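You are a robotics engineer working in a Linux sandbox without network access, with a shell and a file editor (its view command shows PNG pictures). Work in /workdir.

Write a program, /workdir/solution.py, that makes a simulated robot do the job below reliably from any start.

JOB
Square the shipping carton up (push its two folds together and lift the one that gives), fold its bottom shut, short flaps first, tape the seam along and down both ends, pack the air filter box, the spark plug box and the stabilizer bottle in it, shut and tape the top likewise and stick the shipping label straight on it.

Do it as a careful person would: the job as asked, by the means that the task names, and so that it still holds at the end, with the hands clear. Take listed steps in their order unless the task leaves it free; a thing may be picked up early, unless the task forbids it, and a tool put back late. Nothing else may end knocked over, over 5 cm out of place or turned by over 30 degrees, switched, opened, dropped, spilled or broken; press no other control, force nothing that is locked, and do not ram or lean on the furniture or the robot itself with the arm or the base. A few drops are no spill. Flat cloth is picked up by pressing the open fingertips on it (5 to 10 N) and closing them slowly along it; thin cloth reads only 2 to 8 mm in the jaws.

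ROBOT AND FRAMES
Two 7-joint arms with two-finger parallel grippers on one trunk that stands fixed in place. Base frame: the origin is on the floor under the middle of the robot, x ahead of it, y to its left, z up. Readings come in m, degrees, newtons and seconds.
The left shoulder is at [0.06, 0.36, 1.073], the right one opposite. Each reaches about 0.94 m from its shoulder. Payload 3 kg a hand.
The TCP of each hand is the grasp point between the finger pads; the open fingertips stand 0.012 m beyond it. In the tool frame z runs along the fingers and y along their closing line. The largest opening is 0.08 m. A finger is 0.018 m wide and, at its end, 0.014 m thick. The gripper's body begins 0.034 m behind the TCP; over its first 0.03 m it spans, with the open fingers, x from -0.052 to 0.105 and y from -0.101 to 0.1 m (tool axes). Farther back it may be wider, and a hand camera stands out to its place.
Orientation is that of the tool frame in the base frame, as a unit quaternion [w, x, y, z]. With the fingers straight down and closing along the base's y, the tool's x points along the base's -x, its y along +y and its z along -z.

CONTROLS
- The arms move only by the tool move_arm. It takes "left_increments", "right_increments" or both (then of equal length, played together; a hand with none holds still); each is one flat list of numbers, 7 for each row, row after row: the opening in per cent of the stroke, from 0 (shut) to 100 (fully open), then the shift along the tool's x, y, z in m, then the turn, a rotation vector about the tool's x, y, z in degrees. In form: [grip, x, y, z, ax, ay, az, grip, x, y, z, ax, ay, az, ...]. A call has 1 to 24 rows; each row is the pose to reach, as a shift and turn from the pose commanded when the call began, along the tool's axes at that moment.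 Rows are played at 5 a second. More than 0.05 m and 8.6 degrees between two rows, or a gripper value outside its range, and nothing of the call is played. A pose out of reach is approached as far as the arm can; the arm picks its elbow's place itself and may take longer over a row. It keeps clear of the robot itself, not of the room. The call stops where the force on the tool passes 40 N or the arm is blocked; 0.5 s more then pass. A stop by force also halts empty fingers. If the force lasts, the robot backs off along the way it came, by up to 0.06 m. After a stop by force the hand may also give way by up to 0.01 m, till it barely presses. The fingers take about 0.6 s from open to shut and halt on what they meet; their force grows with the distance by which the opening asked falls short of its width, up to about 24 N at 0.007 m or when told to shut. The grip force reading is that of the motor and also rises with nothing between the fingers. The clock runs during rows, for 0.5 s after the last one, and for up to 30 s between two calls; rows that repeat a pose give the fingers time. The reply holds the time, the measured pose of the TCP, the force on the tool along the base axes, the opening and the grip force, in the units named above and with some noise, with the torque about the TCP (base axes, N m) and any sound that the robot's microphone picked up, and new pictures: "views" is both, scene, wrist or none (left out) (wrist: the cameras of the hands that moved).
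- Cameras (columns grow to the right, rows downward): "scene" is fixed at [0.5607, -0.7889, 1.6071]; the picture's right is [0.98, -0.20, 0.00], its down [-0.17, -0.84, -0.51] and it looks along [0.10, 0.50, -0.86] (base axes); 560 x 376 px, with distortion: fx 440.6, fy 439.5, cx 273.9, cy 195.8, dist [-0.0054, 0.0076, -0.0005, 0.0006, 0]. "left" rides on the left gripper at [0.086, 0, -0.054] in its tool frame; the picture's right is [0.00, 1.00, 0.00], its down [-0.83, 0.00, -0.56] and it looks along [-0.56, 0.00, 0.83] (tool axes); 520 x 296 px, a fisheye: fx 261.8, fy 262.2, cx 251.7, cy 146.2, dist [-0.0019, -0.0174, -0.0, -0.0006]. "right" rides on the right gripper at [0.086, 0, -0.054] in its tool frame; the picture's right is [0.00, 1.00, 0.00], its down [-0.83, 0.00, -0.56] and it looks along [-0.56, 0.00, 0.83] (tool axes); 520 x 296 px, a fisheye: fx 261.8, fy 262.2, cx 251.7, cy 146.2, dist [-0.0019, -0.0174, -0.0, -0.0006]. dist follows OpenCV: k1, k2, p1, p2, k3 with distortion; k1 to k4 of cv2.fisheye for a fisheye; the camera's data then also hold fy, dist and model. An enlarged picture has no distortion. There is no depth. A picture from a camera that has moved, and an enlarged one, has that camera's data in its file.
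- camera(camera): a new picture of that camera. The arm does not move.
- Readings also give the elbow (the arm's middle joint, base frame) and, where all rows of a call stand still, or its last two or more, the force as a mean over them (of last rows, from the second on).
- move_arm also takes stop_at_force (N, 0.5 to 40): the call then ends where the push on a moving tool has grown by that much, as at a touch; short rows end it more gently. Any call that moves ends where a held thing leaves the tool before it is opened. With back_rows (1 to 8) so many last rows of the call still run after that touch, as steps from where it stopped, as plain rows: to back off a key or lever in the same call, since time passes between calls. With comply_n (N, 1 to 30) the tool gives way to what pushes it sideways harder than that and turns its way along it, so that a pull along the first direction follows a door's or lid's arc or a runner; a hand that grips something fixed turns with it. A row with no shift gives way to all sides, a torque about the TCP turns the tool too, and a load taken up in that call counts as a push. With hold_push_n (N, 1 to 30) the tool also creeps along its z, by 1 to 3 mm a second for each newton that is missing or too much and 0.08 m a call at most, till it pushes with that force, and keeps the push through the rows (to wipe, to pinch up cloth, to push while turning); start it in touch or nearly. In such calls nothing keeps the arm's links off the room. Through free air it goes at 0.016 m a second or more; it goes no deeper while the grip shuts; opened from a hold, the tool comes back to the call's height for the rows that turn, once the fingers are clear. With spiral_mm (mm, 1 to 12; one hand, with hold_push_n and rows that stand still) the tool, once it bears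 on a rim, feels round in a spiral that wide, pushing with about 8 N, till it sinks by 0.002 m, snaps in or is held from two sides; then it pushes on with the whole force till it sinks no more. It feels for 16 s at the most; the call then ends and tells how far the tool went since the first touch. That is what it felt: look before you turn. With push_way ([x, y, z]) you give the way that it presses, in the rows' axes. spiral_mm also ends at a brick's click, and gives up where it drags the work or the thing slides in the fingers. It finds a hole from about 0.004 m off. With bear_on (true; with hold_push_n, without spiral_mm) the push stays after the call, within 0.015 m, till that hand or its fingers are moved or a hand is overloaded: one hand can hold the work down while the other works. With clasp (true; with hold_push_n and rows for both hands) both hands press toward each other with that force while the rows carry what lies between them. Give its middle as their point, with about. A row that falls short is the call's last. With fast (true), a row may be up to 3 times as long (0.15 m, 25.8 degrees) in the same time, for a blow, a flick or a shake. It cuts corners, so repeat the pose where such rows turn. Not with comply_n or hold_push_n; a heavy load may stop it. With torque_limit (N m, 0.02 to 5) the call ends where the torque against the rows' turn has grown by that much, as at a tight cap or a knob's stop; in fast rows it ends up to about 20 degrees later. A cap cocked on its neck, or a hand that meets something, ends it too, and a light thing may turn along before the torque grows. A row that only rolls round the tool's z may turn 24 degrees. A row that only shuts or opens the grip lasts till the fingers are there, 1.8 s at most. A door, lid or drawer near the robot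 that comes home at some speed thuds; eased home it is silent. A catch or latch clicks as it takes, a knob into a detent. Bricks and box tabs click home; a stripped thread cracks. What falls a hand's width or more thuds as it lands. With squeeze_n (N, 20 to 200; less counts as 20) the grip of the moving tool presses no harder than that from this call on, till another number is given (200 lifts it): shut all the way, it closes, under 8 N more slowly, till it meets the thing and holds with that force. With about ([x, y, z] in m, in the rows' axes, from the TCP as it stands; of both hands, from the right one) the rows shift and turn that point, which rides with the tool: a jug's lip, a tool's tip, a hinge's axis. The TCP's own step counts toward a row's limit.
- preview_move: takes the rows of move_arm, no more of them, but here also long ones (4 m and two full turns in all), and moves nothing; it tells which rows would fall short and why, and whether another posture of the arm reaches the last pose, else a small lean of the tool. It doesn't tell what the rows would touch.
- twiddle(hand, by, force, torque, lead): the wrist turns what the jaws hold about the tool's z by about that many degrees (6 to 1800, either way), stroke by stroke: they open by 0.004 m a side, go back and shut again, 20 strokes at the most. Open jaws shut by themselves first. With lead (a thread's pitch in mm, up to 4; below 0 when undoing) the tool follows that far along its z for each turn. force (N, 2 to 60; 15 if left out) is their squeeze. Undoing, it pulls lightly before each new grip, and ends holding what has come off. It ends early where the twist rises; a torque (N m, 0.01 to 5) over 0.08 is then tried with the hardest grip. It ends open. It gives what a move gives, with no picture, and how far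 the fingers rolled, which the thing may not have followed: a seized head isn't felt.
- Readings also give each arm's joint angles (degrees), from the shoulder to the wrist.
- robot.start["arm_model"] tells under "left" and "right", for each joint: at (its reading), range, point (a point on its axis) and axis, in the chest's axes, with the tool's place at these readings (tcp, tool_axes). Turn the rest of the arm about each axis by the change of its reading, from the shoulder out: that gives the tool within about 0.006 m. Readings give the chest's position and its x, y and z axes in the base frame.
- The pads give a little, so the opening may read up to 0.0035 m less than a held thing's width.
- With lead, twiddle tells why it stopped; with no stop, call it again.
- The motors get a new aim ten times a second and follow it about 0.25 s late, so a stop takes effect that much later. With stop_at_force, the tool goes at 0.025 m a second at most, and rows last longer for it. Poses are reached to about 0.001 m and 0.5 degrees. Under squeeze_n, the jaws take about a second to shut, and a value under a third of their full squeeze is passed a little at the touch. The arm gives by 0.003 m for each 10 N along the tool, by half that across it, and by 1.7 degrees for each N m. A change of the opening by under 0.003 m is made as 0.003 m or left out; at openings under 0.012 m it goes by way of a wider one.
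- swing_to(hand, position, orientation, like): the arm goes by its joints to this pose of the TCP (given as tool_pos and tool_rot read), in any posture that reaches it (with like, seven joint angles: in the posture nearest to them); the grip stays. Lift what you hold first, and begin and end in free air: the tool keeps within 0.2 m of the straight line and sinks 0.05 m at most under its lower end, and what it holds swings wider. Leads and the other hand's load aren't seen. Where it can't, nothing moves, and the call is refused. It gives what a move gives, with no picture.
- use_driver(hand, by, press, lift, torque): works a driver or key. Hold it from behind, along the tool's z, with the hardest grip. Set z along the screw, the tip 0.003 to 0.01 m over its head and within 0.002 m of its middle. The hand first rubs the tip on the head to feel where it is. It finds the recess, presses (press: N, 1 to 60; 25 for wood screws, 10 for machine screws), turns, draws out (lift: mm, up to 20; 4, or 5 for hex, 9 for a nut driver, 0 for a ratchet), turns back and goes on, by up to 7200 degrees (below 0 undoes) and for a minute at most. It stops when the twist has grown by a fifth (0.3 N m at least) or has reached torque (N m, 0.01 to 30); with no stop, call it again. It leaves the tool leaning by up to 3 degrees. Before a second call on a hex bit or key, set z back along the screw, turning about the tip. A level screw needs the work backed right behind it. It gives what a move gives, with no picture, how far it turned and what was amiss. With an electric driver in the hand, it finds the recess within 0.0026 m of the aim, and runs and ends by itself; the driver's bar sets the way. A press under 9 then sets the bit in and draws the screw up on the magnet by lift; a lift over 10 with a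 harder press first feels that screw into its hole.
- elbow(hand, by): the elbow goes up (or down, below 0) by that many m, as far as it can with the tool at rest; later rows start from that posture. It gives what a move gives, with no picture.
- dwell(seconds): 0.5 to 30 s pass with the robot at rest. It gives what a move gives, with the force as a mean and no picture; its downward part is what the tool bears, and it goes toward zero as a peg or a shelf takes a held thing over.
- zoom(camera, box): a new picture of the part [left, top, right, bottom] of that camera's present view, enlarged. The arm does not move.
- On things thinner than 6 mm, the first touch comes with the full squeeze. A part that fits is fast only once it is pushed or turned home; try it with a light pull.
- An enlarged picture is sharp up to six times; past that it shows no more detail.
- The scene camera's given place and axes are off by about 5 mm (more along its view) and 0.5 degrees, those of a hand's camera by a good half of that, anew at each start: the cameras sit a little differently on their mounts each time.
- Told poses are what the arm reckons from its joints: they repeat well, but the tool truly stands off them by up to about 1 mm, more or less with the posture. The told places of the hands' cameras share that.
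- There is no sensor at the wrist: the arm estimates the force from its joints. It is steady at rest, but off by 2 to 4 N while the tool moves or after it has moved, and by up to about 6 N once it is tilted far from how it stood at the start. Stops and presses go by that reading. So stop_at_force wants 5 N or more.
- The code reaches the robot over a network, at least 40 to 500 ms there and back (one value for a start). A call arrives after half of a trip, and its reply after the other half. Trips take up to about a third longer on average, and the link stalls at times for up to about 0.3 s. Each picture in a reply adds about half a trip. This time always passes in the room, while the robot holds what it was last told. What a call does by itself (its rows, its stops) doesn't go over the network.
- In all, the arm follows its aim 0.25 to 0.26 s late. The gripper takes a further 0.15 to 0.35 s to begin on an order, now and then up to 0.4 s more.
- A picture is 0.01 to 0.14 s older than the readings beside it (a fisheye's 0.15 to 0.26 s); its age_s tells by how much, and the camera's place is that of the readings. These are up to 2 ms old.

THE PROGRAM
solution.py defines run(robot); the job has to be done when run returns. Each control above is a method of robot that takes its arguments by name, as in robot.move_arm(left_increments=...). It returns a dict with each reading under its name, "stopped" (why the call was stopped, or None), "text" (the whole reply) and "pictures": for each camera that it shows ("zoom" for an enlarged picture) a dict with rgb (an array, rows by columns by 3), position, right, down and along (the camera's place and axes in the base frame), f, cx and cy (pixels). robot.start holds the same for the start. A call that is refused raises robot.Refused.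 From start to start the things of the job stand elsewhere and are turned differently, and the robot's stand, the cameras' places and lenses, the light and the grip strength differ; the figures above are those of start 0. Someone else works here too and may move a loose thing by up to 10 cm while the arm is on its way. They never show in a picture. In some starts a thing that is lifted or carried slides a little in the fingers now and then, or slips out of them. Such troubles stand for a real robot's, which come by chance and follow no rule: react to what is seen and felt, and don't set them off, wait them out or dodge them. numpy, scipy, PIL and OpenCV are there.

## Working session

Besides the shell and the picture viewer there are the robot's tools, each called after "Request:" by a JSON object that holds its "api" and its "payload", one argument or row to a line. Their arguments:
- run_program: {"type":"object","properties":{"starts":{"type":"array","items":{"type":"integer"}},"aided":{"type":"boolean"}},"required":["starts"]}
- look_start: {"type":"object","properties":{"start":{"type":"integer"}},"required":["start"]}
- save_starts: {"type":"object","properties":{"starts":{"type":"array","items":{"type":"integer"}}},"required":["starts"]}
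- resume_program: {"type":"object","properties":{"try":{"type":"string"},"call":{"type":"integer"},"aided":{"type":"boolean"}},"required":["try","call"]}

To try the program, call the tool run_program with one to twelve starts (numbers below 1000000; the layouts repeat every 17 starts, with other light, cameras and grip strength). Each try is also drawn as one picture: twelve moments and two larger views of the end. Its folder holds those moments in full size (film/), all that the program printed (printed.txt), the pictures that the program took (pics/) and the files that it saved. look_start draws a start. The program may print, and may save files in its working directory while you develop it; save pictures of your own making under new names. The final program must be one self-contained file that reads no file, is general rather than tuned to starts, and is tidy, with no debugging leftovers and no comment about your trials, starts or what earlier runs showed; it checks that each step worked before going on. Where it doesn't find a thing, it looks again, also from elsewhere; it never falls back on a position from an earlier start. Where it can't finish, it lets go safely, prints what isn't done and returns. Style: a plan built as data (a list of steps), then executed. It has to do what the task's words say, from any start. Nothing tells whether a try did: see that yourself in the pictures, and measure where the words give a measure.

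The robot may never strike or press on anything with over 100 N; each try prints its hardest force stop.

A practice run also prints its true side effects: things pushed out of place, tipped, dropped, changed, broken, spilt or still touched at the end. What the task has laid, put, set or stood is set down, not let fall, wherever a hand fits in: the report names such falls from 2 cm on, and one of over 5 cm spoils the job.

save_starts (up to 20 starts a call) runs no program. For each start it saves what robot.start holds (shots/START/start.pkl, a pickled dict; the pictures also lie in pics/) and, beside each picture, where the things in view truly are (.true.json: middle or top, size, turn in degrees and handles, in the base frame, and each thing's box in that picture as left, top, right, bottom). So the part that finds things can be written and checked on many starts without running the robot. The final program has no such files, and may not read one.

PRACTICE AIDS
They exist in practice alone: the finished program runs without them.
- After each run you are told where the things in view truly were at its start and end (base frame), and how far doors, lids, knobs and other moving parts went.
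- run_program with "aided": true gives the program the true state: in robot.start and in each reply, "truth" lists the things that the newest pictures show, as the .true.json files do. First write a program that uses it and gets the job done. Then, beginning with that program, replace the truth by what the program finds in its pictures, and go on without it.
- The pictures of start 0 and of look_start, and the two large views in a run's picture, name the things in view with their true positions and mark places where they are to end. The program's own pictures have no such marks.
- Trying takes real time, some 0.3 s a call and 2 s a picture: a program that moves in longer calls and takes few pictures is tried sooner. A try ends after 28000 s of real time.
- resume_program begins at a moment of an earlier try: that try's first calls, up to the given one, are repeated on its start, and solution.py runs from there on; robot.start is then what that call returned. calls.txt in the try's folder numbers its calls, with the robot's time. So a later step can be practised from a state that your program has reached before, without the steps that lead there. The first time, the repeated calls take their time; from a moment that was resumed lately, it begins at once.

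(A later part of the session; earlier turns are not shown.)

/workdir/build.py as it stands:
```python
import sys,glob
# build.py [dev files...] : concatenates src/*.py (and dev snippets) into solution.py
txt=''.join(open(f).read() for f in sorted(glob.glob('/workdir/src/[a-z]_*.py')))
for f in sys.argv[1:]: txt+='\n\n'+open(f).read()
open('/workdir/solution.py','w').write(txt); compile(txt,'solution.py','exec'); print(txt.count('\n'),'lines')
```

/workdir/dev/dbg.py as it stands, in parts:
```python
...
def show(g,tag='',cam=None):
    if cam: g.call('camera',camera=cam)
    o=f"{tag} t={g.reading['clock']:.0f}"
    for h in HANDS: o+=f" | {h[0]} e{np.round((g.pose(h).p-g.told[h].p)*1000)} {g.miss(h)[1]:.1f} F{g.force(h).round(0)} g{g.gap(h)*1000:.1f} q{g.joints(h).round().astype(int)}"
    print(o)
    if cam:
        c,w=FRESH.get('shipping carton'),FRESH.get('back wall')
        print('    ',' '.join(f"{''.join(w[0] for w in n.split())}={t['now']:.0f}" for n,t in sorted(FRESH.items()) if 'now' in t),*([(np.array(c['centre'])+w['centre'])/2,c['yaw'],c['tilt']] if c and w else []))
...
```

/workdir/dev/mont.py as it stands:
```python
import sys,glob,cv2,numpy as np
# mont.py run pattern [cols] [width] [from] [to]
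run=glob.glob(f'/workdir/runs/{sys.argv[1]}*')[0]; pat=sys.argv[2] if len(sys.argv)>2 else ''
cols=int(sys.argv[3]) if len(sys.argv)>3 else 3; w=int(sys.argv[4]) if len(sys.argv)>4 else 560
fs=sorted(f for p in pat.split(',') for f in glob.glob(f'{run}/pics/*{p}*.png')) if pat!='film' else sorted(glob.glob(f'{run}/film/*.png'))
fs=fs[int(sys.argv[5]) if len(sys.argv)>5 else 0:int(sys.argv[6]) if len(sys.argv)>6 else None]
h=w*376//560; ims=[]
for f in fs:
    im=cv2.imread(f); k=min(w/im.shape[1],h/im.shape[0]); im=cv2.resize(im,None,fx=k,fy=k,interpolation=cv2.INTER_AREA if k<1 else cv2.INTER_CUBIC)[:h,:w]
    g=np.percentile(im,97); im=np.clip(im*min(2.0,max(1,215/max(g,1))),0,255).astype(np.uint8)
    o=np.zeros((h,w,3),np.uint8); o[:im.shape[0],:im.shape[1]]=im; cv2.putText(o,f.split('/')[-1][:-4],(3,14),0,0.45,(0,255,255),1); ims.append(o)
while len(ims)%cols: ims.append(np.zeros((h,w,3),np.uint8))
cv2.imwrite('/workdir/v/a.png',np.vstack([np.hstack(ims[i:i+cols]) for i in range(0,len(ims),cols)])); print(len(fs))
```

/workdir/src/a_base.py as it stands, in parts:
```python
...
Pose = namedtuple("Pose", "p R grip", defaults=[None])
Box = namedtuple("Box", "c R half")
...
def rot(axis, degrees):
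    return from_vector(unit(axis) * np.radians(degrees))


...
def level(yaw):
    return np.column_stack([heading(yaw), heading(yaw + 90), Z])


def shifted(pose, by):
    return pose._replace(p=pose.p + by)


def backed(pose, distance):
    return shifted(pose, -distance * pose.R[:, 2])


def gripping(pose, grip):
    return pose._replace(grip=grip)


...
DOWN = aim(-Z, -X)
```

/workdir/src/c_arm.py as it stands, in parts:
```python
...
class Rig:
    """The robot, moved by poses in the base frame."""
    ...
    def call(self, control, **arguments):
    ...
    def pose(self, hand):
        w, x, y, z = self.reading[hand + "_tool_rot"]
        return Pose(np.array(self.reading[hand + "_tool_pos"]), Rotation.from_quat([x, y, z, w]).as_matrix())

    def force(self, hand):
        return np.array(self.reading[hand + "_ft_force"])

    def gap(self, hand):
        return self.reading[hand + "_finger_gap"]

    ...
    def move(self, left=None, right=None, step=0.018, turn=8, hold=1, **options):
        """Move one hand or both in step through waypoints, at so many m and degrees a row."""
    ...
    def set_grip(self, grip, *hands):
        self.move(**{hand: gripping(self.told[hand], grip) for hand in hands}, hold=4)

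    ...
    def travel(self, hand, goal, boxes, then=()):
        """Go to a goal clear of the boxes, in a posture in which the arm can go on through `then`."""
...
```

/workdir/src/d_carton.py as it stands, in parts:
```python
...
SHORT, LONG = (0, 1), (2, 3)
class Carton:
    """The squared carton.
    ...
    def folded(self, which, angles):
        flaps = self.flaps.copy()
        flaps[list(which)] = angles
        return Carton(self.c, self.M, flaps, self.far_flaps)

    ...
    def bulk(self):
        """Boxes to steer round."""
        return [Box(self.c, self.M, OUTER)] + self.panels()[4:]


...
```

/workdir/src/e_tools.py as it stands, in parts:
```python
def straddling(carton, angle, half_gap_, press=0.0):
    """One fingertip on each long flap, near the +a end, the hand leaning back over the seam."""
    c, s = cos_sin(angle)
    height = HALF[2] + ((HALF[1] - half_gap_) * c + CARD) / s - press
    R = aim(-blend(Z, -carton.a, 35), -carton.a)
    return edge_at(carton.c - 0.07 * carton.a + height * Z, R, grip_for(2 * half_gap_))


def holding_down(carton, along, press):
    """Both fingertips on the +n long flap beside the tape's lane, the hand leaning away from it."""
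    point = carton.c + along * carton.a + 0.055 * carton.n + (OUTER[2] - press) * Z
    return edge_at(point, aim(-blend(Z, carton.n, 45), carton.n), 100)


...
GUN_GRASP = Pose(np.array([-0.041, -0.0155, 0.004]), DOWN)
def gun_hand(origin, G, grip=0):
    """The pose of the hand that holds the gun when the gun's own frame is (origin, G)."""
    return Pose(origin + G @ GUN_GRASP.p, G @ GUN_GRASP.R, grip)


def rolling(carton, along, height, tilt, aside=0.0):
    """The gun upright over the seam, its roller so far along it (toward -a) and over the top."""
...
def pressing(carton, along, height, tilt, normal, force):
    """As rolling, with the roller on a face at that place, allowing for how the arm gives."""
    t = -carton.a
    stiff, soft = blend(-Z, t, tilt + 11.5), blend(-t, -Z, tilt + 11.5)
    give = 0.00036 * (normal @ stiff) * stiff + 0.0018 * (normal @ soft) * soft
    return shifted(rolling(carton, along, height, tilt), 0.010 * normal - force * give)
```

View /workdir/v/a.png

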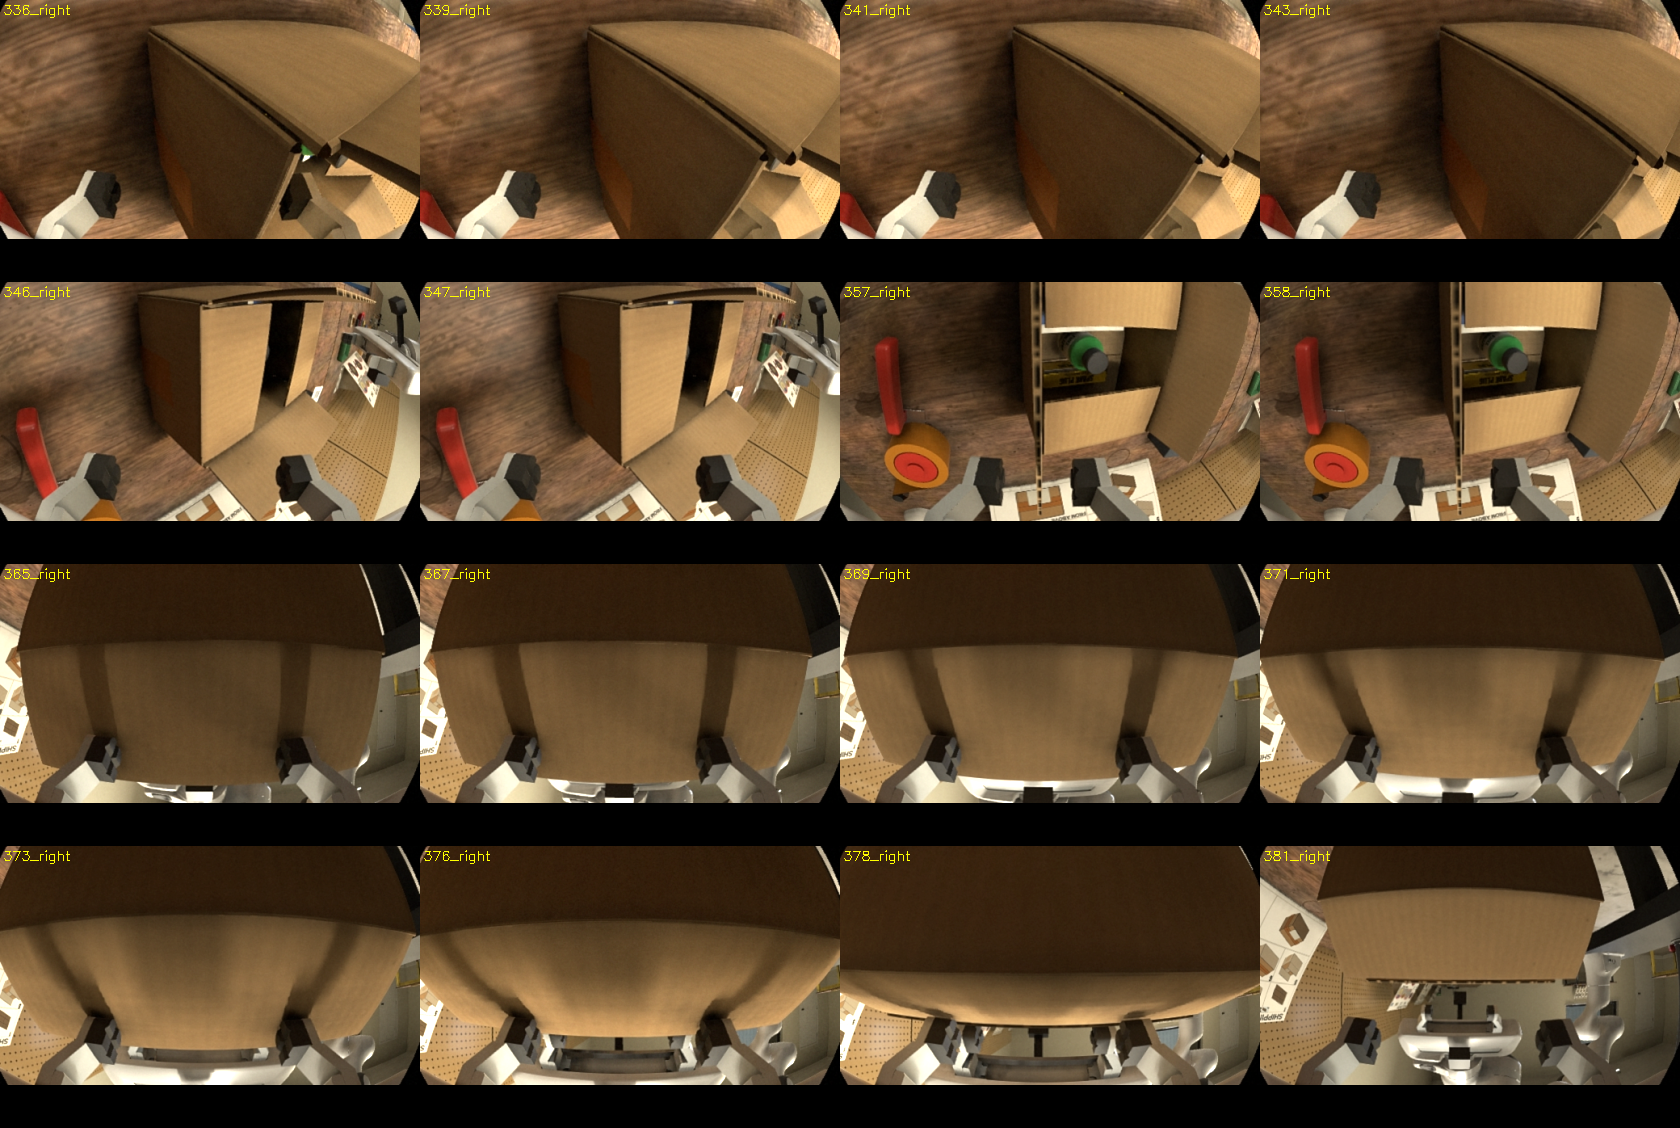

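```bash
cd /workdir
cat >> src/e_tools.py <<'E'


def gun_boxes(origin, G):
    """Boxes for the handle, the roll and the roller's nose."""
    return [Box(origin + G @ c, G, np.array(half)) for c, half in (
        ((-0.09, -0.0155, 0), (0.063, 0.011, 0.017)), ((0.0356, 0.012, -0.001), (0.052, 0.052, 0.028)),
        ((0.115, -0.04, -0.001), (0.04, 0.026, 0.028)))]


def corners(box):
    return box.c + (np.array(list(itertools.product((-1, 1), repeat=3))) * box.half) @ box.R.T


def gun_load():
    """The gun's outline in the frame of the hand that holds it."""
    return (np.vstack([corners(box) for box in gun_boxes(np.zeros(3), np.eye(3))]) - GUN_GRASP.p) @ GUN_GRASP.R
E
cat > /tmp/e.py <<'E'
fixed=[Box(np.array([0.889,0.025,0.7775]),level(-108),np.array([.06,.06,.04]))]
def brief(g,tag,f0,h='right'):
    print(tag,'e',np.round((g.pose(h).p-g.told[h].p)*1000,1),'F',np.round(g.force(h)-f0,1),'gap',round(g.gap(h)*1000,1),'L',g.force('left').round())
def run(robot):
    g=Rig(robot)
    K=Carton([0.6775,-0.2525,0.7922],level(0),(88,88,45,45),(90,)*4)
    go,G=np.array([0.801,-0.516,0.769]),level(-15)
    P=gun_hand(go,G,70)
    tape=[rolling(K,-0.14,0.03,-10),rolling(K,-0.14,-0.045,-10),rolling(K,-0.114,0.005,-10),rolling(K,0.1,0.005,-15),rolling(K,0.13,0.005,-45),rolling(K,0.125,-0.05,-60),rolling(K,0.125,-0.05,-38)]
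    g.travel('right',backed(P,0.08),K.bulk()+fixed+gun_boxes(go,G),[P]); show(g,'over','right')
    g.move(right=P); g.set_grip(0,'right'); show(g,'grip'); g.load['right']=gun_load()
    g.move(right=shifted(g.told['right'],0.06*Z),step=0.012); show(g,'lift','right')
    W=[straddling(K,th,h,p) for th,h,p in[(30,.04,0),(40,.04,0),(50,.036,0),(60,.03,0),(75,.022,0),(90,.018,0),(90,.018,0.008)]]
    g.travel('left',shifted(W[0],0.02*Z),K.bulk()+fixed,W+[holding_down(K,-0.02,0)]); show(g,'left')
    g.move(left=W,step=0.006); show(g,'straddle','left')
    K=K.folded(LONG,90)
    g.travel('right',tape[0],K.bulk()+fixed,tape); show(g,'gun','right')
    g.move(right=rolling(K,-0.14,-0.04,-10),hold=2); f0=g.force('right'); show(g,'ready','right')
    for s in(-0.126,-0.123,-0.120,-0.117,-0.114,-0.111):
        g.move(right=rolling(K,s,-0.045,-10),step=0.003,hold=2); brief(g,s,f0)
        if (g.force('right')-f0)[0]>5: break
    for s_,h in((s,-0.037),(s,-0.022),(s,-0.01),(-0.114,0.0),(-0.108,0.005),(-0.100,0.007),(-0.08,0.006),(-0.04,0.006),(0.0,0.006)):
        g.move(right=rolling(K,s_,h,-10),step=0.004,hold=2); brief(g,(s_,h),f0)
    show(g,'mid','left')
    H=holding_down(K,-0.02,-0.02)
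    g.move(left=[shifted(W[-1],0.03*Z),gripping(shifted(W[-1],0.04*Z+0.07*Y),100),shifted(H,0.04*Z+0.06*Y),H]); show(g,'H','left')
    g.move(left=holding_down(K,-0.02,0.014),step=0.005,hold=2); show(g,'held')
    for w,tag in((pressing(K,0.06,0,-10,Z,8),60),(pressing(K,0.1,0,-15,Z,7),100),(pressing(K,0.107,0,-15,Z,6),107),(rolling(K,0.118,0.010,-25),'a'),(rolling(K,0.129,0.006,-45),'b'),(rolling(K,0.131,-0.014,-60),'c'),
                 *[(pressing(K,0.1133,h,be,-X,N),(h,be,N)) for h,be,N in((-.014,-60,0),(-.014,-60,4),(-.03,-60,5),(-.05,-60,5),(-.05,-52,3),(-.05,-46,3),(-.05,-42,3),(-.05,-38,3),(-.05,-34,3))]):
        g.move(right=w,step=0.006,turn=3,hold=2); brief(g,tag,f0)
    g.move(right=[rolling(K,0.15,-0.04,-45),rolling(K,0.15,0.04,-45)]); show(g,'off','left')
    g.move(left=[H,shifted(H,0.1*Z+0.1*Y)])
    g.travel('right',shifted(gripping(P,0),0.04*Z),K.bulk()+fixed); g.move(right=shifted(gripping(P,0),0.001*Z),step=0.008); g.set_grip(70,'right'); g.load['right']=np.zeros((0,3)); g.move(right=backed(P,0.08))
    g.travel('right',Pose(np.array([0.55,-0.25,1.05]),DOWN,100),K.bulk()+fixed); show(g,'end','right'); print(FRESH.get('red tape gun'))
    g.travel('left',Pose(np.array([0.72,0.07,0.98]),DOWN,100),K.bulk()+fixed); show(g,'end','left'); g.call('camera',camera='scene')
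E
python3 build.py dev/dbg.py /tmp/e.py
```

```text
669 lines
```

Request:
{"api": "resume_program", "payload": {
  "try": "059_start14",
  "call": 305,
  "aided": true
}}

```text
start 14: the program ran to its end; ended at 769 s after 57 calls; force stops 0; side effects: none; picture: runs/060_start14/film.png
truly, at the start (base frame, m): shipping carton middle [0.665, -0.193, 0.742], turned -93.0 degrees; air filter box middle [0.626, 0.103, 0.756], turned 55.0 degrees; shipping carton inside top [0.62, -0.191, 0.818], turned -93.0 degrees; spark plug box middle [0.751, 0.049, 0.753], turned 20.0 degrees; stabilizer bottle middle [0.834, 0.151, 0.779], turned 73.0 degrees; shipping label middle [0.865, 0.033, 0.815], turned -108.0 degrees; shipping carton back bottom flap middle [0.568, -0.338, 0.751], turned to 0.0 degrees (shut 90.0, open 0.0); shipping carton front bottom flap middle [0.576, -0.189, 0.742], turned to 0.0 degrees (shut 90.0, open 0.0); shipping carton left bottom flap middle [0.581, -0.154, 0.748], turned to 0.0 degrees (shut 90.0, open 0.0); shipping carton back wall middle [0.657, -0.343, 0.751], turned to 178.0 degrees (shut 90.0, open 0.0); shipping carton right bottom flap middle [0.571, -0.374, 0.744], turned to -0.0 degrees (shut 90.0, open 0.0); shipping carton left wall middle [0.666, -0.158, 0.748], turned to 2.0 degrees (shut 90.0, open 0.0); shipping carton right wall middle [0.655, -0.378, 0.744], turned to 2.0 degrees (shut 90.0, open 0.0); shipping carton back top flap middle [0.746, -0.347, 0.751], turned to 0.0 degrees (shut 90.0, open 0.0); shipping carton front top flap middle [0.753, -0.198, 0.742], turned to 0.0 degrees (shut 90.0, open 0.0); shipping carton left top flap middle [0.751, -0.162, 0.748], turned to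 0.0 degrees (shut 90.0, open 0.0)
truly, at the end (base frame, m): shipping carton middle [0.719, -0.167, 0.792], turned 4.0 degrees; shipping label middle [0.865, 0.033, 0.815], turned -108.0 degrees; shipping carton left top flap middle [0.65, -0.248, 0.839], turned to 90.0 degrees (shut 90.0, open 0.0); shipping carton left wall middle [0.612, -0.251, 0.792], turned to 89.8 degrees (shut 90.0, open 0.0); label feeder middle [0.889, 0.025, 0.777], turned -108.0 degrees; shipping carton front top flap middle [0.721, -0.205, 0.843], turned to 90.3 degrees (shut 90.0, open 0.0); shipping carton back top flap middle [0.726, -0.282, 0.843], turned to 90.2 degrees (shut 90.0, open 0.0); shipping carton back wall middle [0.729, -0.32, 0.792], turned to 90.2 degrees (shut 90.0, open 0.0); shipping carton right top flap middle [0.797, -0.239, 0.839], turned to 90.1 degrees (shut 90.0, open 0.0); shipping carton right wall middle [0.835, -0.237, 0.792], turned to 89.8 degrees (shut 90.0, open 0.0)
truly, parts that move: shipping carton back bottom flap turns from 90 (shut) to 0 (open) degrees: 0 at the start, 0 to 0 on the way, 0 at the end; shipping carton front bottom flap turns from 90 (shut) to 0 (open) degrees: 0 at the start, 0 to 90 on the way, 90 at the end; shipping carton left bottom flap turns from 90 (shut) to 0 (open) degrees: 0 at the start, 0 to 89.7 on the way, 89.7 at the end; shipping carton back wall turns from 90 (shut) to 0 (open) degrees: 178 at the start, 90.1 to 178 on the way, 90.2 at the end; shipping carton right bottom flap turns from 90 (shut) to 0 (open) degrees: -0 at the start, -0 to 89.8 on the way, 89.7 at the end; shipping carton left wall turns from 90 (shut) to 0 (open) degrees: 2 at the start, 2 to 89.8 on the way, 89.8 at the end; shipping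 carton right wall turns from 90 (shut) to 0 (open) degrees: 2 at the start, 2 to 89.9 on the way, 89.8 at the end; shipping carton back top flap turns from 90 (shut) to 0 (open) degrees: 0 at the start, -14.1 to 90.3 on the way, 90.2 at the end
[ 4. -2. 10.] g22.1 q[-20  31  12 103  79  93  37]
     btf=90 bw=90 ftf=90 lbf=90 ltf=90 lw=90 rtf=90 rw=90 [ 0.6775 -0.253   0.792 ] 0.0 90
H t=710 | l e[ 1.  0. -0.] 0.4 F[2. 2. 1.] g80.0 q[  54   56  -23   73   80   48 -100] | r e[1. 1. 4.] 0.2 F[ 3. -2. 11.] g22.1 q[-20  31  12 103  79  93  37]
     btf=90 bw=90 fbf=90 ftf=90 ltf=90 rtf=90 rw=90 [ 0.6775 -0.253   0.792 ] 0.0 90
held t=713 | l e[ 1.  1. 14.] 0.3 F[-6.  5. 24.] g80.0 q[  52   58  -21   72   81   47 -102] | r e[0. 1. 4.] 0.4 F[ 3. -2. 10.] g22.1 q[-20  31  12 103  79  93  37]
   ** heard: rip, rip
60 e [0.2 1.  2.8] F [ 2.7 -0.9  7.3] gap 22.1 L [ 1.  1. 22.]
   ** heard: rip, rip
100 e [-0.3  0.6  2. ] F [ 0.8 -0.2  7.8] gap 22.1 L [ 1.  1. 22.]
107 e [-0.6  0.9  1.6] F [ 0.9 -1.4  7.5] gap 22.1 L [ 1.  1. 22.]
a e [0.1 0.8 0.6] F [0.6 0.2 0.6] gap 22.1 L [ 1.  1. 22.]
b e [0.1 1.5 1.3] F [ 1.8 -1.1  0.1] gap 22.1 L [ 1.  2. 22.]
c e [-0.6  1.6  1. ] F [0.6 0.1 0.6] gap 22.1 L [ 1.  2. 22.]
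   ** heard: rip
(-0.014, -60, 0) e [-2.4  1.1  2. ] F [-7.8 -0.8  3.2] gap 22.1 L [ 1.  2. 22.]
(-0.014, -60, 4) e [-3.7  1.4  2. ] F [-10.8  -2.1   5.4] gap 22.1 L [ 1.  2. 22.]
(-0.03, -60, 5) e [-3.7  1.7  5.4] F [-12.8  -2.8  17.6] gap 22.1 L [ 1.  2. 21.]
(-0.05, -60, 5) e [-3.6  1.8  4.8] F [-12.7  -2.   16.1] gap 24.0 L [ 1.  2. 21.]
(-0.05, -52, 3) e [-4.3  1.7  6.1] F [-14.8  -2.9  16.2] gap 24.8 L [ 2.  3. 21.]
(-0.05, -46, 3) e [-2.9  1.6  5.8] F [-13.   -2.1  17.9] gap 25.3 L [ 2.  3. 21.]
(-0.05, -42, 3) e [-3.7  2.   6.5] F [-14.5  -1.3  22.3] gap 25.6 L [ 1.  2. 21.]
(-0.05, -38, 3) e [-4.   1.8  8.3] F [-15.5  -2.6  25.9] gap 26.0 L [ 2.  2. 21.]
(-0.05, -34, 3) e [-4.7  1.8  8.9] F [-19.3  -2.9  29.6] gap 26.4 L [ 2.  2. 20.]
   ** heard: snap
off t=746 | l e[ 3. -0. 14.] 0.5 F[ 1.  2. 22.] g80.0 q[  54   58  -23   71   82   48 -102] | r e[-1.  1.  1.] 0.3 F[ 2.  0. -1.] g23.4 q[-25  -5   7 152  75 100 -13]
     btf=90 bw=90 fbf=90 ftf=90 ltf=90 lw=90 rtf=90 rw=90 [ 0.7245 -0.2445  0.792 ] 4.0 90
end t=764 | l e[ 0.  0. -0.] 0.4 F[1. 2. 1.] g80.0 q[  54   37  -29   91   75   55 -103] | r e[0. 0. 1.] 0.4 F[ 2. -0.  1.] g80.0 q[  1  -6  12 129   2  57  12]
     btf=90 bw=90 fbf=90 ftf=90 ltf=90 lw=90 rtf=90 rw=90 [ 0.724  -0.2435  0.792 ] 4.0 90
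None
end t=768 | l e[1. 0. 0.] 0.2 F[ 1. -0.  0.] g80.0 q[ 61  51 -56  78  42  74   4] | r e[1. 0. 0.] 0.4 F[ 2. -0.  2.] g80.0 q[  1  -6  12 129   2  57  12]
     btf=90 bw=90 ftf=90 ltf=90 lw=90 rtf=90 rw=90 [ 0.724  -0.2435  0.792 ] 4.0 90
```

```bash
cd /workdir; head -48 runs/060_start14/printed.txt | cut -c1-230; tail -62 runs/060_start14/calls.txt | tr '\n' ';'; python3 dev/mont.py 060 left,right,scene 4 420
```

```text
over t=659 | l e[ 1.  1. -0.] 0.0 F[2. 1. 0.] g80.0 q[  54   48  -29   79   81   55 -102] | r e[-1. -0.  1.] 0.3 F[1. 0. 1.] g55.6 q[  3  46 -20  85  18  52  -8]
     btf=45 bw=90 ftf=45 ltf=88 lw=90 rbf=90 rtf=89 rw=90 [ 0.6775 -0.2525  0.792 ] 0.0 90
grip t=663 | l e[ 1.  1. -0.] 0.0 F[2. 2. 0.] g80.0 q[  54   48  -29   79   81   55 -102] | r e[-2. -0.  1.] 0.4 F[0. 1. 1.] g22.1 q[  1  54 -18  83  20  46  -8]
lift t=665 | l e[ 1.  1. -0.] 0.0 F[2. 2. 0.] g80.0 q[  54   48  -29   79   81   55 -102] | r e[-2. -1.  0.] 0.1 F[ 1.  0. -3.] g22.1 q[  2  48 -19  85  18  50  -8]
     btf=45 bw=90 ftf=45 ltf=88 lw=90 rbf=90 rtf=89 rw=90 [ 0.6775 -0.2525  0.792 ] 0.0 90
left t=670 | l e[ 1.  0. -1.] 0.4 F[ 2.  0. -1.] g80.0 q[ 92  75 -70  69  48  48  38] | r e[-2. -0. -0.] 0.1 F[ 0.  0. -4.] g22.1 q[  2  48 -19  85  18  50  -8]
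straddle t=675 | l e[1. 0. 6.] 0.2 F[ 3.  1. 12.] g35.2 q[ 89  81 -65  67  48  42  40] | r e[-2. -0.  0.] 0.1 F[ 0.  0. -4.] g22.1 q[  2  48 -19  85  18  50  -8]
     btf=90 bw=90 ftf=90 lbf=90 ltf=90 lw=90 rtf=90 rw=90 [ 0.6775 -0.253   0.792 ] 0.0 90
gun t=680 | l e[1. 0. 6.] 0.1 F[ 1.  5. 12.] g35.2 q[ 89  81 -65  67  48  42  40] | r e[ 0. -0.  0.] 0.1 F[ 3. -1. -1.] g22.1 q[-14  56  11  59  79  94  56]
     btf=90 bw=90 ftf=90 lbf=90 ltf=90 lw=90 rtf=90 rw=90 [ 0.6775 -0.253   0.792 ] 0.0 90
ready t=682 | l e[ 1. -0.  6.] 0.0 F[ 1.  5. 12.] g35.2 q[ 89  81 -65  67  48  42  40] | r e[ 0. -0. -0.] 0.1 F[ 2.  0. -1.] g22.1 q[-14  62  11  57  77  93  51]
     btf=90 bw=90 ftf=90 lbf=90 ltf=90 lw=90 rtf=90 rw=90 [ 0.6775 -0.253   0.792 ] 0.0 90
-0.126 e [ 0.5  0.4 -0.3] F [ 1.8 -0.3  0.9] gap 22.1 L [ 0.  5. 12.]
-0.123 e [-0.1 -0.4  0.3] F [ 1.4 -0.3  0.6] gap 22.1 L [ 0.  5. 12.]
-0.12 e [ 0.6 -0.1 -0.5] F [ 2.8 -0.4  1.4] gap 22.1 L [ 0.  5. 12.]
   ** heard: rip
-0.117 e [ 0.5 -0.2  0.9] F [ 5.1 -0.3  0.6] gap 22.1 L [ 0.  5. 12.]
(-0.117, -0.037) e [ 0.8 -0.7 -0.1] F [ 4.6 -0.4 -0.2] gap 22.1 L [ 0.  5. 12.]
   ** heard: rip
(-0.117, -0.022) e [ 1.  -0.6  0.3] F [ 4.2 -0.6  0.2] gap 22.1 L [ 0.  5. 12.]
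   ** heard: rip
(-0.117, -0.01) e [ 1.2 -0.2  0.6] F [ 3.8 -0.8 -1. ] gap 22.1 L [ 0.  5. 12.]
   ** heard: rip
(-0.114, 0.0) e [ 1.  -0.1  1.6] F [ 2.7 -1.3  3.1] gap 22.1 L [ 1.  5. 11.]
(-0.108, 0.005) e [ 0.9 -0.3  0.8] F [ 4.4 -0.4  1.4] gap 22.1 L [ 0.  5. 12.]
(-0.1, 0.007) e [ 0.3 -0.4  3.1] F [ 2.7 -0.3  7.8] gap 22.1 L [ 1.  5. 11.]
   ** heard: rip
(-0.08, 0.006) e [0.4 0.3 4. ] F [ 2.8 -0.7 10.3] gap 22.1 L [ 1.  5. 11.]
   ** heard: rip
(-0.04, 0.006) e [0.  0.5 4.1] F [ 3.1 -1.   9.2] gap 22.1 L [ 1.  5. 11.]
   ** heard: rip
(0.0, 0.006) e [0.4 0.4 4. ] F [ 2.3 -2.1 10.4] gap 22.1 L [ 1.  5. 11.]
mid t=704 | l e[ 1. -0.  6.] 0.1 F[ 1.  5. 11.] g35.2 q[ 89  81 -65  67  48  42  40] | r e[0. 0. 4.] 0.5 F[ 4. -2. 10.] g22.1 q[-20  31  12 103  79  93  37]
     btf=90 bw=90 ftf=90 lbf=90 ltf=90 lw=90 rtf=90 rw=90 [ 0.6775 -0.253   0.792 ] 0.0 90
H t=710 | l e[ 1.  0. -0.] 0.4 F[2. 2. 1.] g80.0 q[  54   56  -23   73   80   48 -100] | r e[1. 1. 4.] 0.2 F[ 3. -2. 11.] g22.1 q[-20  31  12 103  79  93  37]
     btf=90 bw=90 fbf=90 ftf=90 ltf=90 rtf=90 rw=90 [ 0.6775 -0.253   0.792 ] 0.0 90
held t=713 | l e[ 1.  1. 14.] 0.3 F[-6.  5. 24.] g80.0 q[  52   58  -21   72   81   47 -102] | r e[0. 1. 4.] 0.4 F[ 3. -2. 10.] g22.1 q[-20  31  12 103  79  93  37]
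   ** heard: rip, rip
60 e [0.2 1.  2.8] F [ 2.7 -0.9  7.3] gap 22.1 L [ 1.  1. 22.]
   ** heard: rip, rip
100 e [-0.3  0.6  2. ] F [ 0.8 -0.2  7.8] gap 22.1 L [ 1.  1. 22.]
107 e [-0.6  0.9  1.6] F [ 0.9 -1.4  7.5] gap 22.1 L [ 1.  1. 22.]
a e [0.1 0.8 0.6] F [0.6 0.2 0.6] gap 22.1 L [ 1.  1. 22.]
b e [0.1 1.5 1.3] F [ 1.8 -1.1  0.1] gap 22.1 L [ 1.  2. 22.]
c e [-0.6  1.6  1. ] F [0.6 0.1 0.6] gap 22.1 L [ 1.  2. 22.]
   ** heard: rip
(-0.014, -60, 0) e [-2.4  1.1  2. ] F [-7.8 -0.8  3.2] gap 22.1 L [ 1.  2. 22.]
(-0.014, -60, 4) e [-3.7  1.4  2. ] F [-10.8  -2.1   5.4] gap 22.1 L [ 1.  2. 22.]
301 642.8 s move_arm;302 642.9 s camera;303 651.5 s dwell;304 654.0 s move_arm;305 654.1 s camera;306 659.2 s move_arm;307 659.2 s camera;308 661.0 s move_arm;309 663.0 s move_arm;310 664.9 s move_arm;311 665.0 s camera;312 670.0 s move_arm;313 674.7 s move_arm;314 674.8 s camera;315 679.9 s move_arm;316 679.9 s camera;317 681.7 s move_arm;318 681.8 s camera;319 683.8 s move_arm;320 684.9 s move_arm;321 686.1 s move_arm;322 687.2 s move_arm;323 688.6 s move_arm;324 690.4 s move_arm;325 692.0 s move_arm;326 693.5 s move_arm;327 694.9 s move_arm;328 696.5 s move_arm;329 698.6 s move_arm;330 701.6 s move_arm;331 704.5 s move_arm;332 704.6 s camera;333 710.2 s move_arm;334 710.2 s camera;335 712.6 s move_arm;336 715.6 s move_arm;337 718.6 s move_arm;338 720.0 s move_arm;339 722.5 s move_arm;340 726.1 s move_arm;341 729.2 s move_arm;342 730.6 s move_arm;343 731.8 s move_arm;344 733.3 s move_arm;345 735.1 s move_arm;346 737.1 s move_arm;347 738.8 s move_arm;348 740.4 s move_arm;349 741.9 s move_arm;350 743.5 s move_arm;351 746.1 s move_arm;352 746.1 s camera;353 749.0 s move_arm;354 754.2 s move_arm;355 756.0 s move_arm;356 758.0 s move_arm;357 759.8 s move_arm;358 763.6 s move_arm;359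 763.6 s camera;360 768.2 s move_arm;361 768.3 s camera;362 768.6 s camera;12
```

View /workdir/v/a.png

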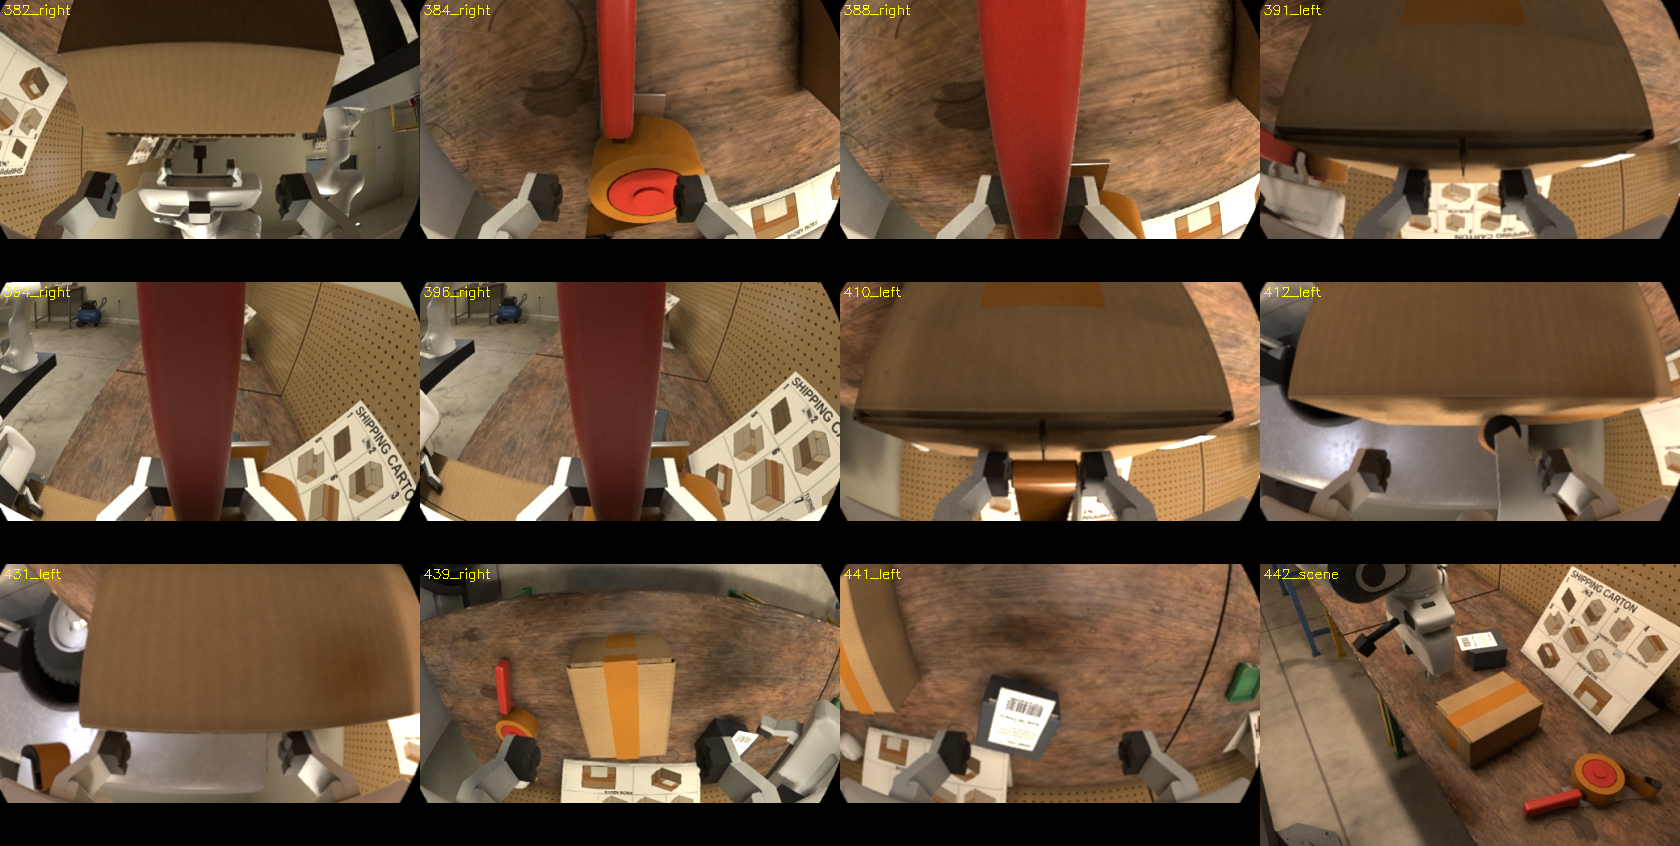

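```bash
cd /workdir && cat runs/043_start14/printed.txt | cut -c1-200; echo; cat runs/042_start14/printed.txt | cut -c1-200; python3 - <<'E'
import cv2,numpy as np
a=cv2.imread('/workdir/runs/060_start14/pics/439_right.png')[60:260,170:360]; b=cv2.imread('/workdir/runs/060_start14/pics/442_scene.png')[120:290,200:400]
c=cv2.imread('/workdir/runs/060_start14/pics/412_left.png')[120:296,300:520]
f=lambda i:cv2.resize(i,None,fx=600/i.shape[0],fy=600/i.shape[0],interpolation=cv2.INTER_CUBIC)
cv2.imwrite('/workdir/v/a.png',np.hstack([f(a),f(b),f(c)]))
E
```

```text
 e [ 2.3 -0.  13.6] [-0.6 -0.1 -0.1] F [ 2.4  2.1 22.3] T [-0.16  0.51  0.05] g 79.6 
107 e [-0.6  0.1  0.4] [-0.2  0.1  0.1] F [0.9 0.8 6.9] T [0.03 0.12 0.59] g 22.1 
a e [-0.3 -0.4 -1.9] [-0.3 -0.1  0.3] F [ 0.2  0.1 -1.4] T [0.05 0.34 0.49] g 22.1 
b e [-0.3 -0.7 -1.3] [-0.3  0.   0.3] F [0.3 0.5 1.2] T [-0.29  0.52  0.46] g 22.1 
c e [-0.6 -1.  -1.5] [-0.2  0.2  0. ] F [1.1 0.2 0.9] T [-0.33  0.46  0.56] g 22.1 
   ** heard: rip
0N e [-2.1 -0.7 -1.5] [-0.4  1.   0.1] F [-4.5  0.9  0.9] T [-0.16  1.02  0.46] g 21.9 
3N e [-2.9 -0.3 -1.7] [-0.3  1.3  0.1] F [-6.6  0.5  1.5] T [-0.15  1.16  0.42] g 22.1 
6N e [-3.4 -0.9 -1.8] [-0.3  1.5  0.3] F [-7.2  0.1  0.8] T [-0.17  1.16  0.36] g 22.2 
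   ** heard: rip
h30 e [-3.  -0.7 -1.3] [-0.3  1.3  0.2] F [-8.2 -0.4  2.8] T [-0.22  1.    0.43] g 22.2 
   ** heard: rip
h50 e [-2.8 -0.6 -1. ] [-0.3  1.3  0.2] F [-8.9  0.2  4.5] T [-0.33  1.    0.55] g 22.3 
 t=245.5 | l [ 0.6839 -0.1925  0.9334] e14/1 F[ 1.8  2.5 22.6] g79.6 | r [ 0.4408 -0.2541  0.9985] e3/1 F[-7.3 -0.3  3.3] g22.3
    bbf=90 bw=90 fbf=90 ftf=1 lbf=90 ltf=0 lw=90 rw=90 [0.703, -0.327, 0.866] 0.0 90 bw [0.702, -0.173, 0.866]
 e [ 2.4 -0.3 13.6] [-0.6 -0.1 -0.2] F [ 1.8  2.5 22.6] T [-0.1   0.45 -0.01] g 79.6 
[-28.    4.8  11.6 148.   74.6  96.5 -32.1]
be -52 e [-1.3 -1.3 -1.5] [-0.4  0.8  0.3] F [-3.  1. -2.] T [0.04 0.86 0.44] g 22.3 
be -46 e [-1.8 -1.3 -2. ] [-0.2  0.8  0.2] F [-3.4  0.7  0.3] T [-0.06  0.91  0.46] g 22.3 
   ** heard: snap
be -42 e [-1.9 -1.1 -1.7] [-0.3  1.   0.3] F [-5.  -0.5  0.5] T [-0.4   1.17  0.39] g 22.3 
be -38 e [-1.8 -0.6 -1.4] [-0.2  1.3  0.3] F [-6.  -0.5  0.3] T [-0.36  1.12  0.52] g 22.5 
be -34 e [-2.4 -0.5 -1.5] [-0.4  1.3  0.2] F [-6.7  0.   1.2] T [-0.16  1.02  0.34] g 22.6 
be -30 e [-2.4 -0.9 -1.1] [-0.2  1.1  0.2] F [-7.3  0.2  2.8] T [-0.19  1.1   0.38] g 22.9 
 t=255.3 | l [ 0.684  -0.1924  0.9334] e14/1 F[ 1.7  2.4 22.2] g79.6 | r [ 0.5212 -0.2544  1.049 ] e3/1 F[-5.7 -0.3  1.6] g22.9
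    bbf=90 btf=1 bw=90 fbf=90 ftf=1 lbf=90 ltf=0 lw=90 [0.703, -0.327, 0.866] 0.0 90 bw [0.703, -0.173, 0.866]

32.1 0.0
 e [ 0.5 -0.4  0.3] [-0.  -0.  -0.3] F [0.8 2.3 1.3] T [-0.17  0.29  0.2 ] g 79.6 
[ -1.1  72.5  63.7  71.5 -29.1  36.  -50.2]
 e [ 1.4 -0.2  7.6] [-0.4 -0.  -0.3] F [ 2.   2.2 14.1] T [-0.11  0.45 -0.05] g 79.6 
 t=220.4 | l [ 0.6829 -0.1924  0.9334] e8/0 F[ 2.   2.2 14.1] g79.6 | r [ 0.7059 -0.2536  1.1168] e1/0 F[1.6 0.  8.7] g22.1
    bbf=90 btf=1 bw=90 fbf=90 ftf=1 lbf=90 ltf=0 lw=90 rbf=90 [0.701, -0.327, 0.866] 0.0 90 bw [0.702, -0.173, 0.866]
   ** heard: rip, rip
60 e [0.  0.6 1.4] [-0.1 -0.3  0.1] F [ 1.6  0.5 10.6] T [-0.06 -0.01  0.59] g 22.1 
   ** heard: rip, rip
100 e [-0.3 -0.1  0.6] [-0.2 -0.1  0.1] F [1.7 0.6 8.6] T [-0.03 -0.13  0.63] g 22.1 
10 e [-0.8 -0.5 -0.3] [-0.1 -0.3  0.1] F [1.2 0.2 7.8] T [-0.1   0.06  0.52] g 22.1 
30 e [-0.3 -0.5 -0.6] [-0.2 -0.2  0. ] F [1.9 0.8 7.2] T [-0.05 -0.16  0.73] g 21.9 
35 e [-1.9 -0.7 -0.9] [-0.3  0.8  0.2] F [-5.7  0.5  9.2] T [-0.25  0.61  0.26] g 22.1 
60 e [-1.5 -0.7 -1. ] [-0.2  0.5  0.3] F [-4.5  0.5  7.8] T [-0.13  0.49  0.32] g 21.9 
90 e [-1.  -0.9 -0.8] [-0.3 -0.3  0.3] F [-2.6  1.7  5.2] T [-0.16  0.13  0.55] g 21.9 
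h25 e [-2.3 -0.7  2. ] [-0.1 -2.2  0.4] F [-9.2 -1.1 15.8] T [-0.42 -0.89  0.55] g 23.2 
h50 e [-3.4 -0.6  1.5] [ 0.1 -2.5  0.5] F [-10.8  -0.5  15.1] T [-0.06 -1.19  0.6 ] g 26.6 
 t=241.0 | l [ 0.6825 -0.1924  0.9334] e8/0 F[ 1.4  2.4 13.6] g79.6 | r [ 0.4356 -0.2541  0.9959] e4/3 F[-9.2 -1.  13.9] g26.6
    bbf=90 btf=1 bw=90 fbf=90 ftf=0 lbf=90 ltf=0 lw=90 rbf=90 [0.724, -0.324, 0.866] 2.0 90 bw [0.719, -0.17, 0.866]
 e [ 1.  -0.2  7.6] [-0.4 -0.  -0.3] F [ 1.4  2.4 13.6] T [-0.17  0.38  0.05] g 79.6 
[-28.3   5.   11.7 148.5  74.2  96.8 -38.6]
be -52 e [-3.3 -1.2  2.4] [ 0.  -2.4  0.3] F [-10.5  -0.5  16.2] T [-0.02 -1.25  0.57] g 27.4 
be -46 e [-0.1 -0.7 -2.1] [-0.2  0.2  0.1] F [0.1 0.2 0.4] T [-0.2   0.28  0.5 ] g 24.0 
be -42 e [ 0.1 -1.  -1.9] [-0.4 -0.1  0.2] F [-0.3  0.6  0.1] T [-0.29  0.47  0.35] g 23.8 
be -38 e [-0.5 -0.9 -2. ] [-0.5  0.1  0.2] F [ 0.3  0.  -0.3] T [-0.12  0.39  0.49] g 23.8 
be -34 e [-0.4 -1.1 -1.8] [-0.1  0.2 -0.1] F [0.1 0.6 1.2] T [-0.27  0.38  0.49] g 23.2 
be -30 e [ 0.  -0.4 -1.7] [-0.4 -0.1  0.2] F [0.1 0.2 0.2] T [-0.27  0.41  0.41] g 23.1 
 t=251.4 | l [ 0.683  -0.1925  0.9334] e8/0 F[ 1.9  3.1 14.3] g79.6 | r [ 0.5253 -0.2539  1.0488] e2/0 F[ 1.7 -0.3 -1. ] g23.1
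    bbf=90 btf=1 bw=90 fbf=90 ftf=0 lbf=90 ltf=0 rbf=90 rw=90 [0.747, -0.321, 0.866] 4.0 90 bw [0.738, -0.167, 0.866]
```

View /workdir/v/a.png

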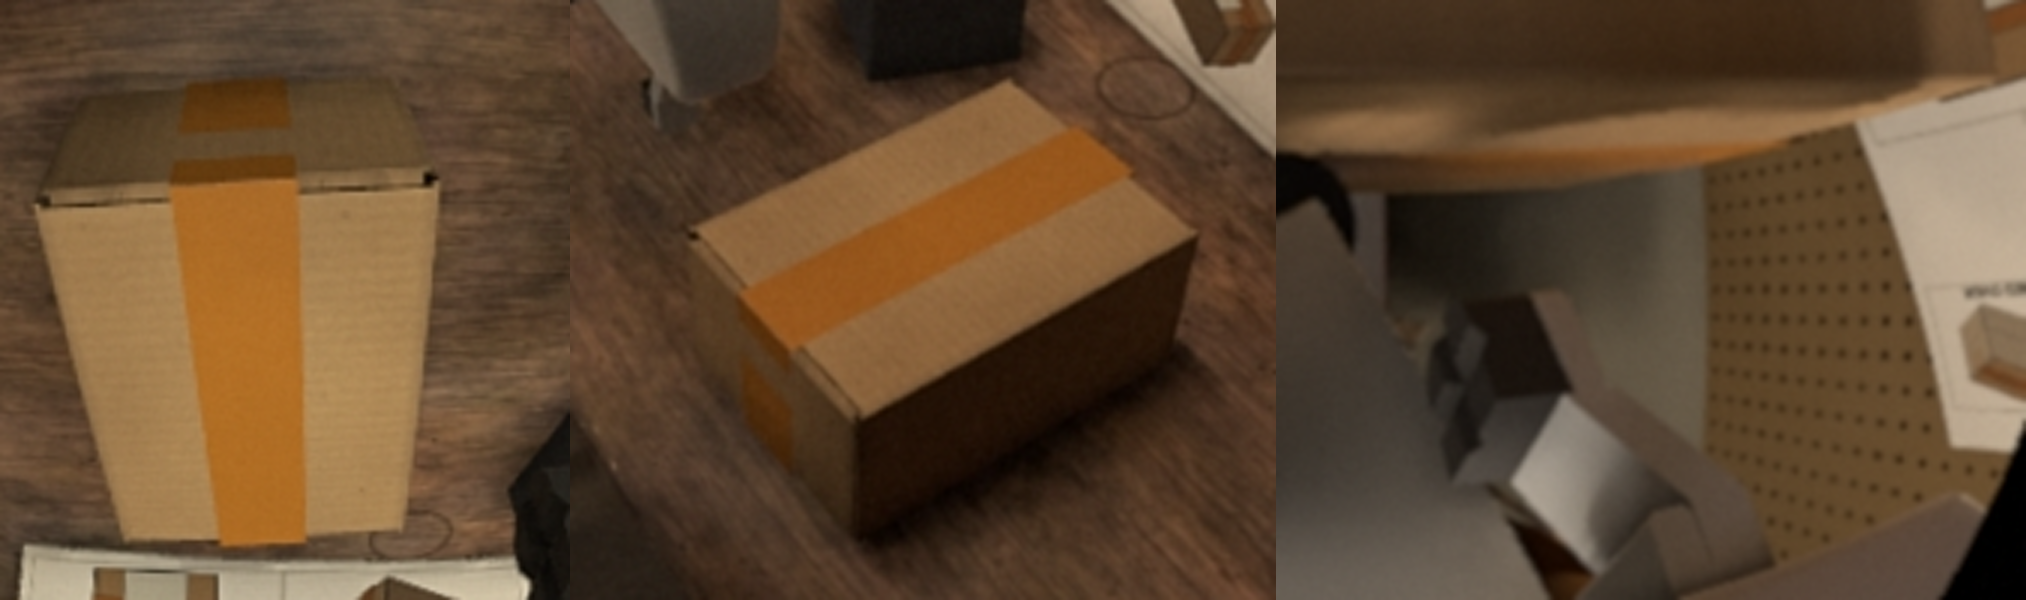

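```bash
cd /workdir
cat > /tmp/e.py <<'E'
fixed=[Box(np.array([0.889,0.025,0.7775]),level(-108),np.array([.06,.06,.04]))]
def brief(g,tag,f0,h='right'):
    print(tag,'e',np.round((g.pose(h).p-g.told[h].p)*1000,1),'F',np.round(g.force(h)-f0,1),'gap',round(g.gap(h)*1000,1),'L',g.force('left').round())
def run(robot):
    g=Rig(robot)
    K=Carton([0.6775,-0.2525,0.7922],level(0),(88,88,90,90),(90,)*4)
    go,G=np.array([0.801,-0.516,0.769]),level(-15)
    P=gun_hand(go,G,70); g.load['right']=gun_load()
    g.told['right']=rolling(K,0.131,-0.014,-60); g.told['left']=holding_down(K,-0.02,0.014); H=holding_down(K,-0.02,-0.02)
    g.move(right=rolling(K,0.133,-0.028,-60),step=0.006,hold=3); f0=g.force('right'); brief(g,'air',0)
    for s in np.arange(0.1295,0.118,-0.0015):
        g.move(right=rolling(K,s,-0.028,-60),hold=3); brief(g,round(s,4),f0)
        if (g.force('right')-f0)[0]<-4.5: break
    for h,be in((-.036,-60),(-.044,-60),(-.052,-60),(-.052,-52),(-.052,-46),(-.052,-42),(-.052,-38),(-.052,-34)):
        g.move(right=rolling(K,s,h,be),step=0.004,turn=3,hold=2); brief(g,(h,be),f0)
        if 'snap' in g.heard: break
    g.move(right=[rolling(K,0.15,-0.04,-45),rolling(K,0.15,0.04,-45)]); show(g,'off','left')
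    g.move(left=[H,shifted(H,0.1*Z+0.1*Y)])
    g.travel('right',shifted(gripping(P,0),0.04*Z),K.bulk()+fixed); g.move(right=shifted(gripping(P,0),0.001*Z),step=0.008); g.set_grip(70,'right'); g.load['right']=np.zeros((0,3)); g.move(right=backed(P,0.08)); show(g,'gun','right'); print(FRESH.get('red tape gun'))
    g.travel('right',Pose(np.array([0.48,-0.25,0.98]),rot(Y,-15)@DOWN,100),K.bulk()+fixed); show(g,'end','right')
    g.travel('right',Pose(np.array([0.72,0.08,0.93]),level(-18)@DOWN,100),K.bulk()+fixed) if 0 else None
    g.travel('left',Pose(np.array([0.70,0.09,0.86]),level(-18)@rot(Y,-35)@DOWN,100),K.bulk()+fixed); show(g,'end','left'); g.call('zoom',camera='left',box=[170,60,350,240]); g.call('camera',camera='scene')
E
python3 build.py dev/dbg.py /tmp/e.py
```

```text
656 lines
```

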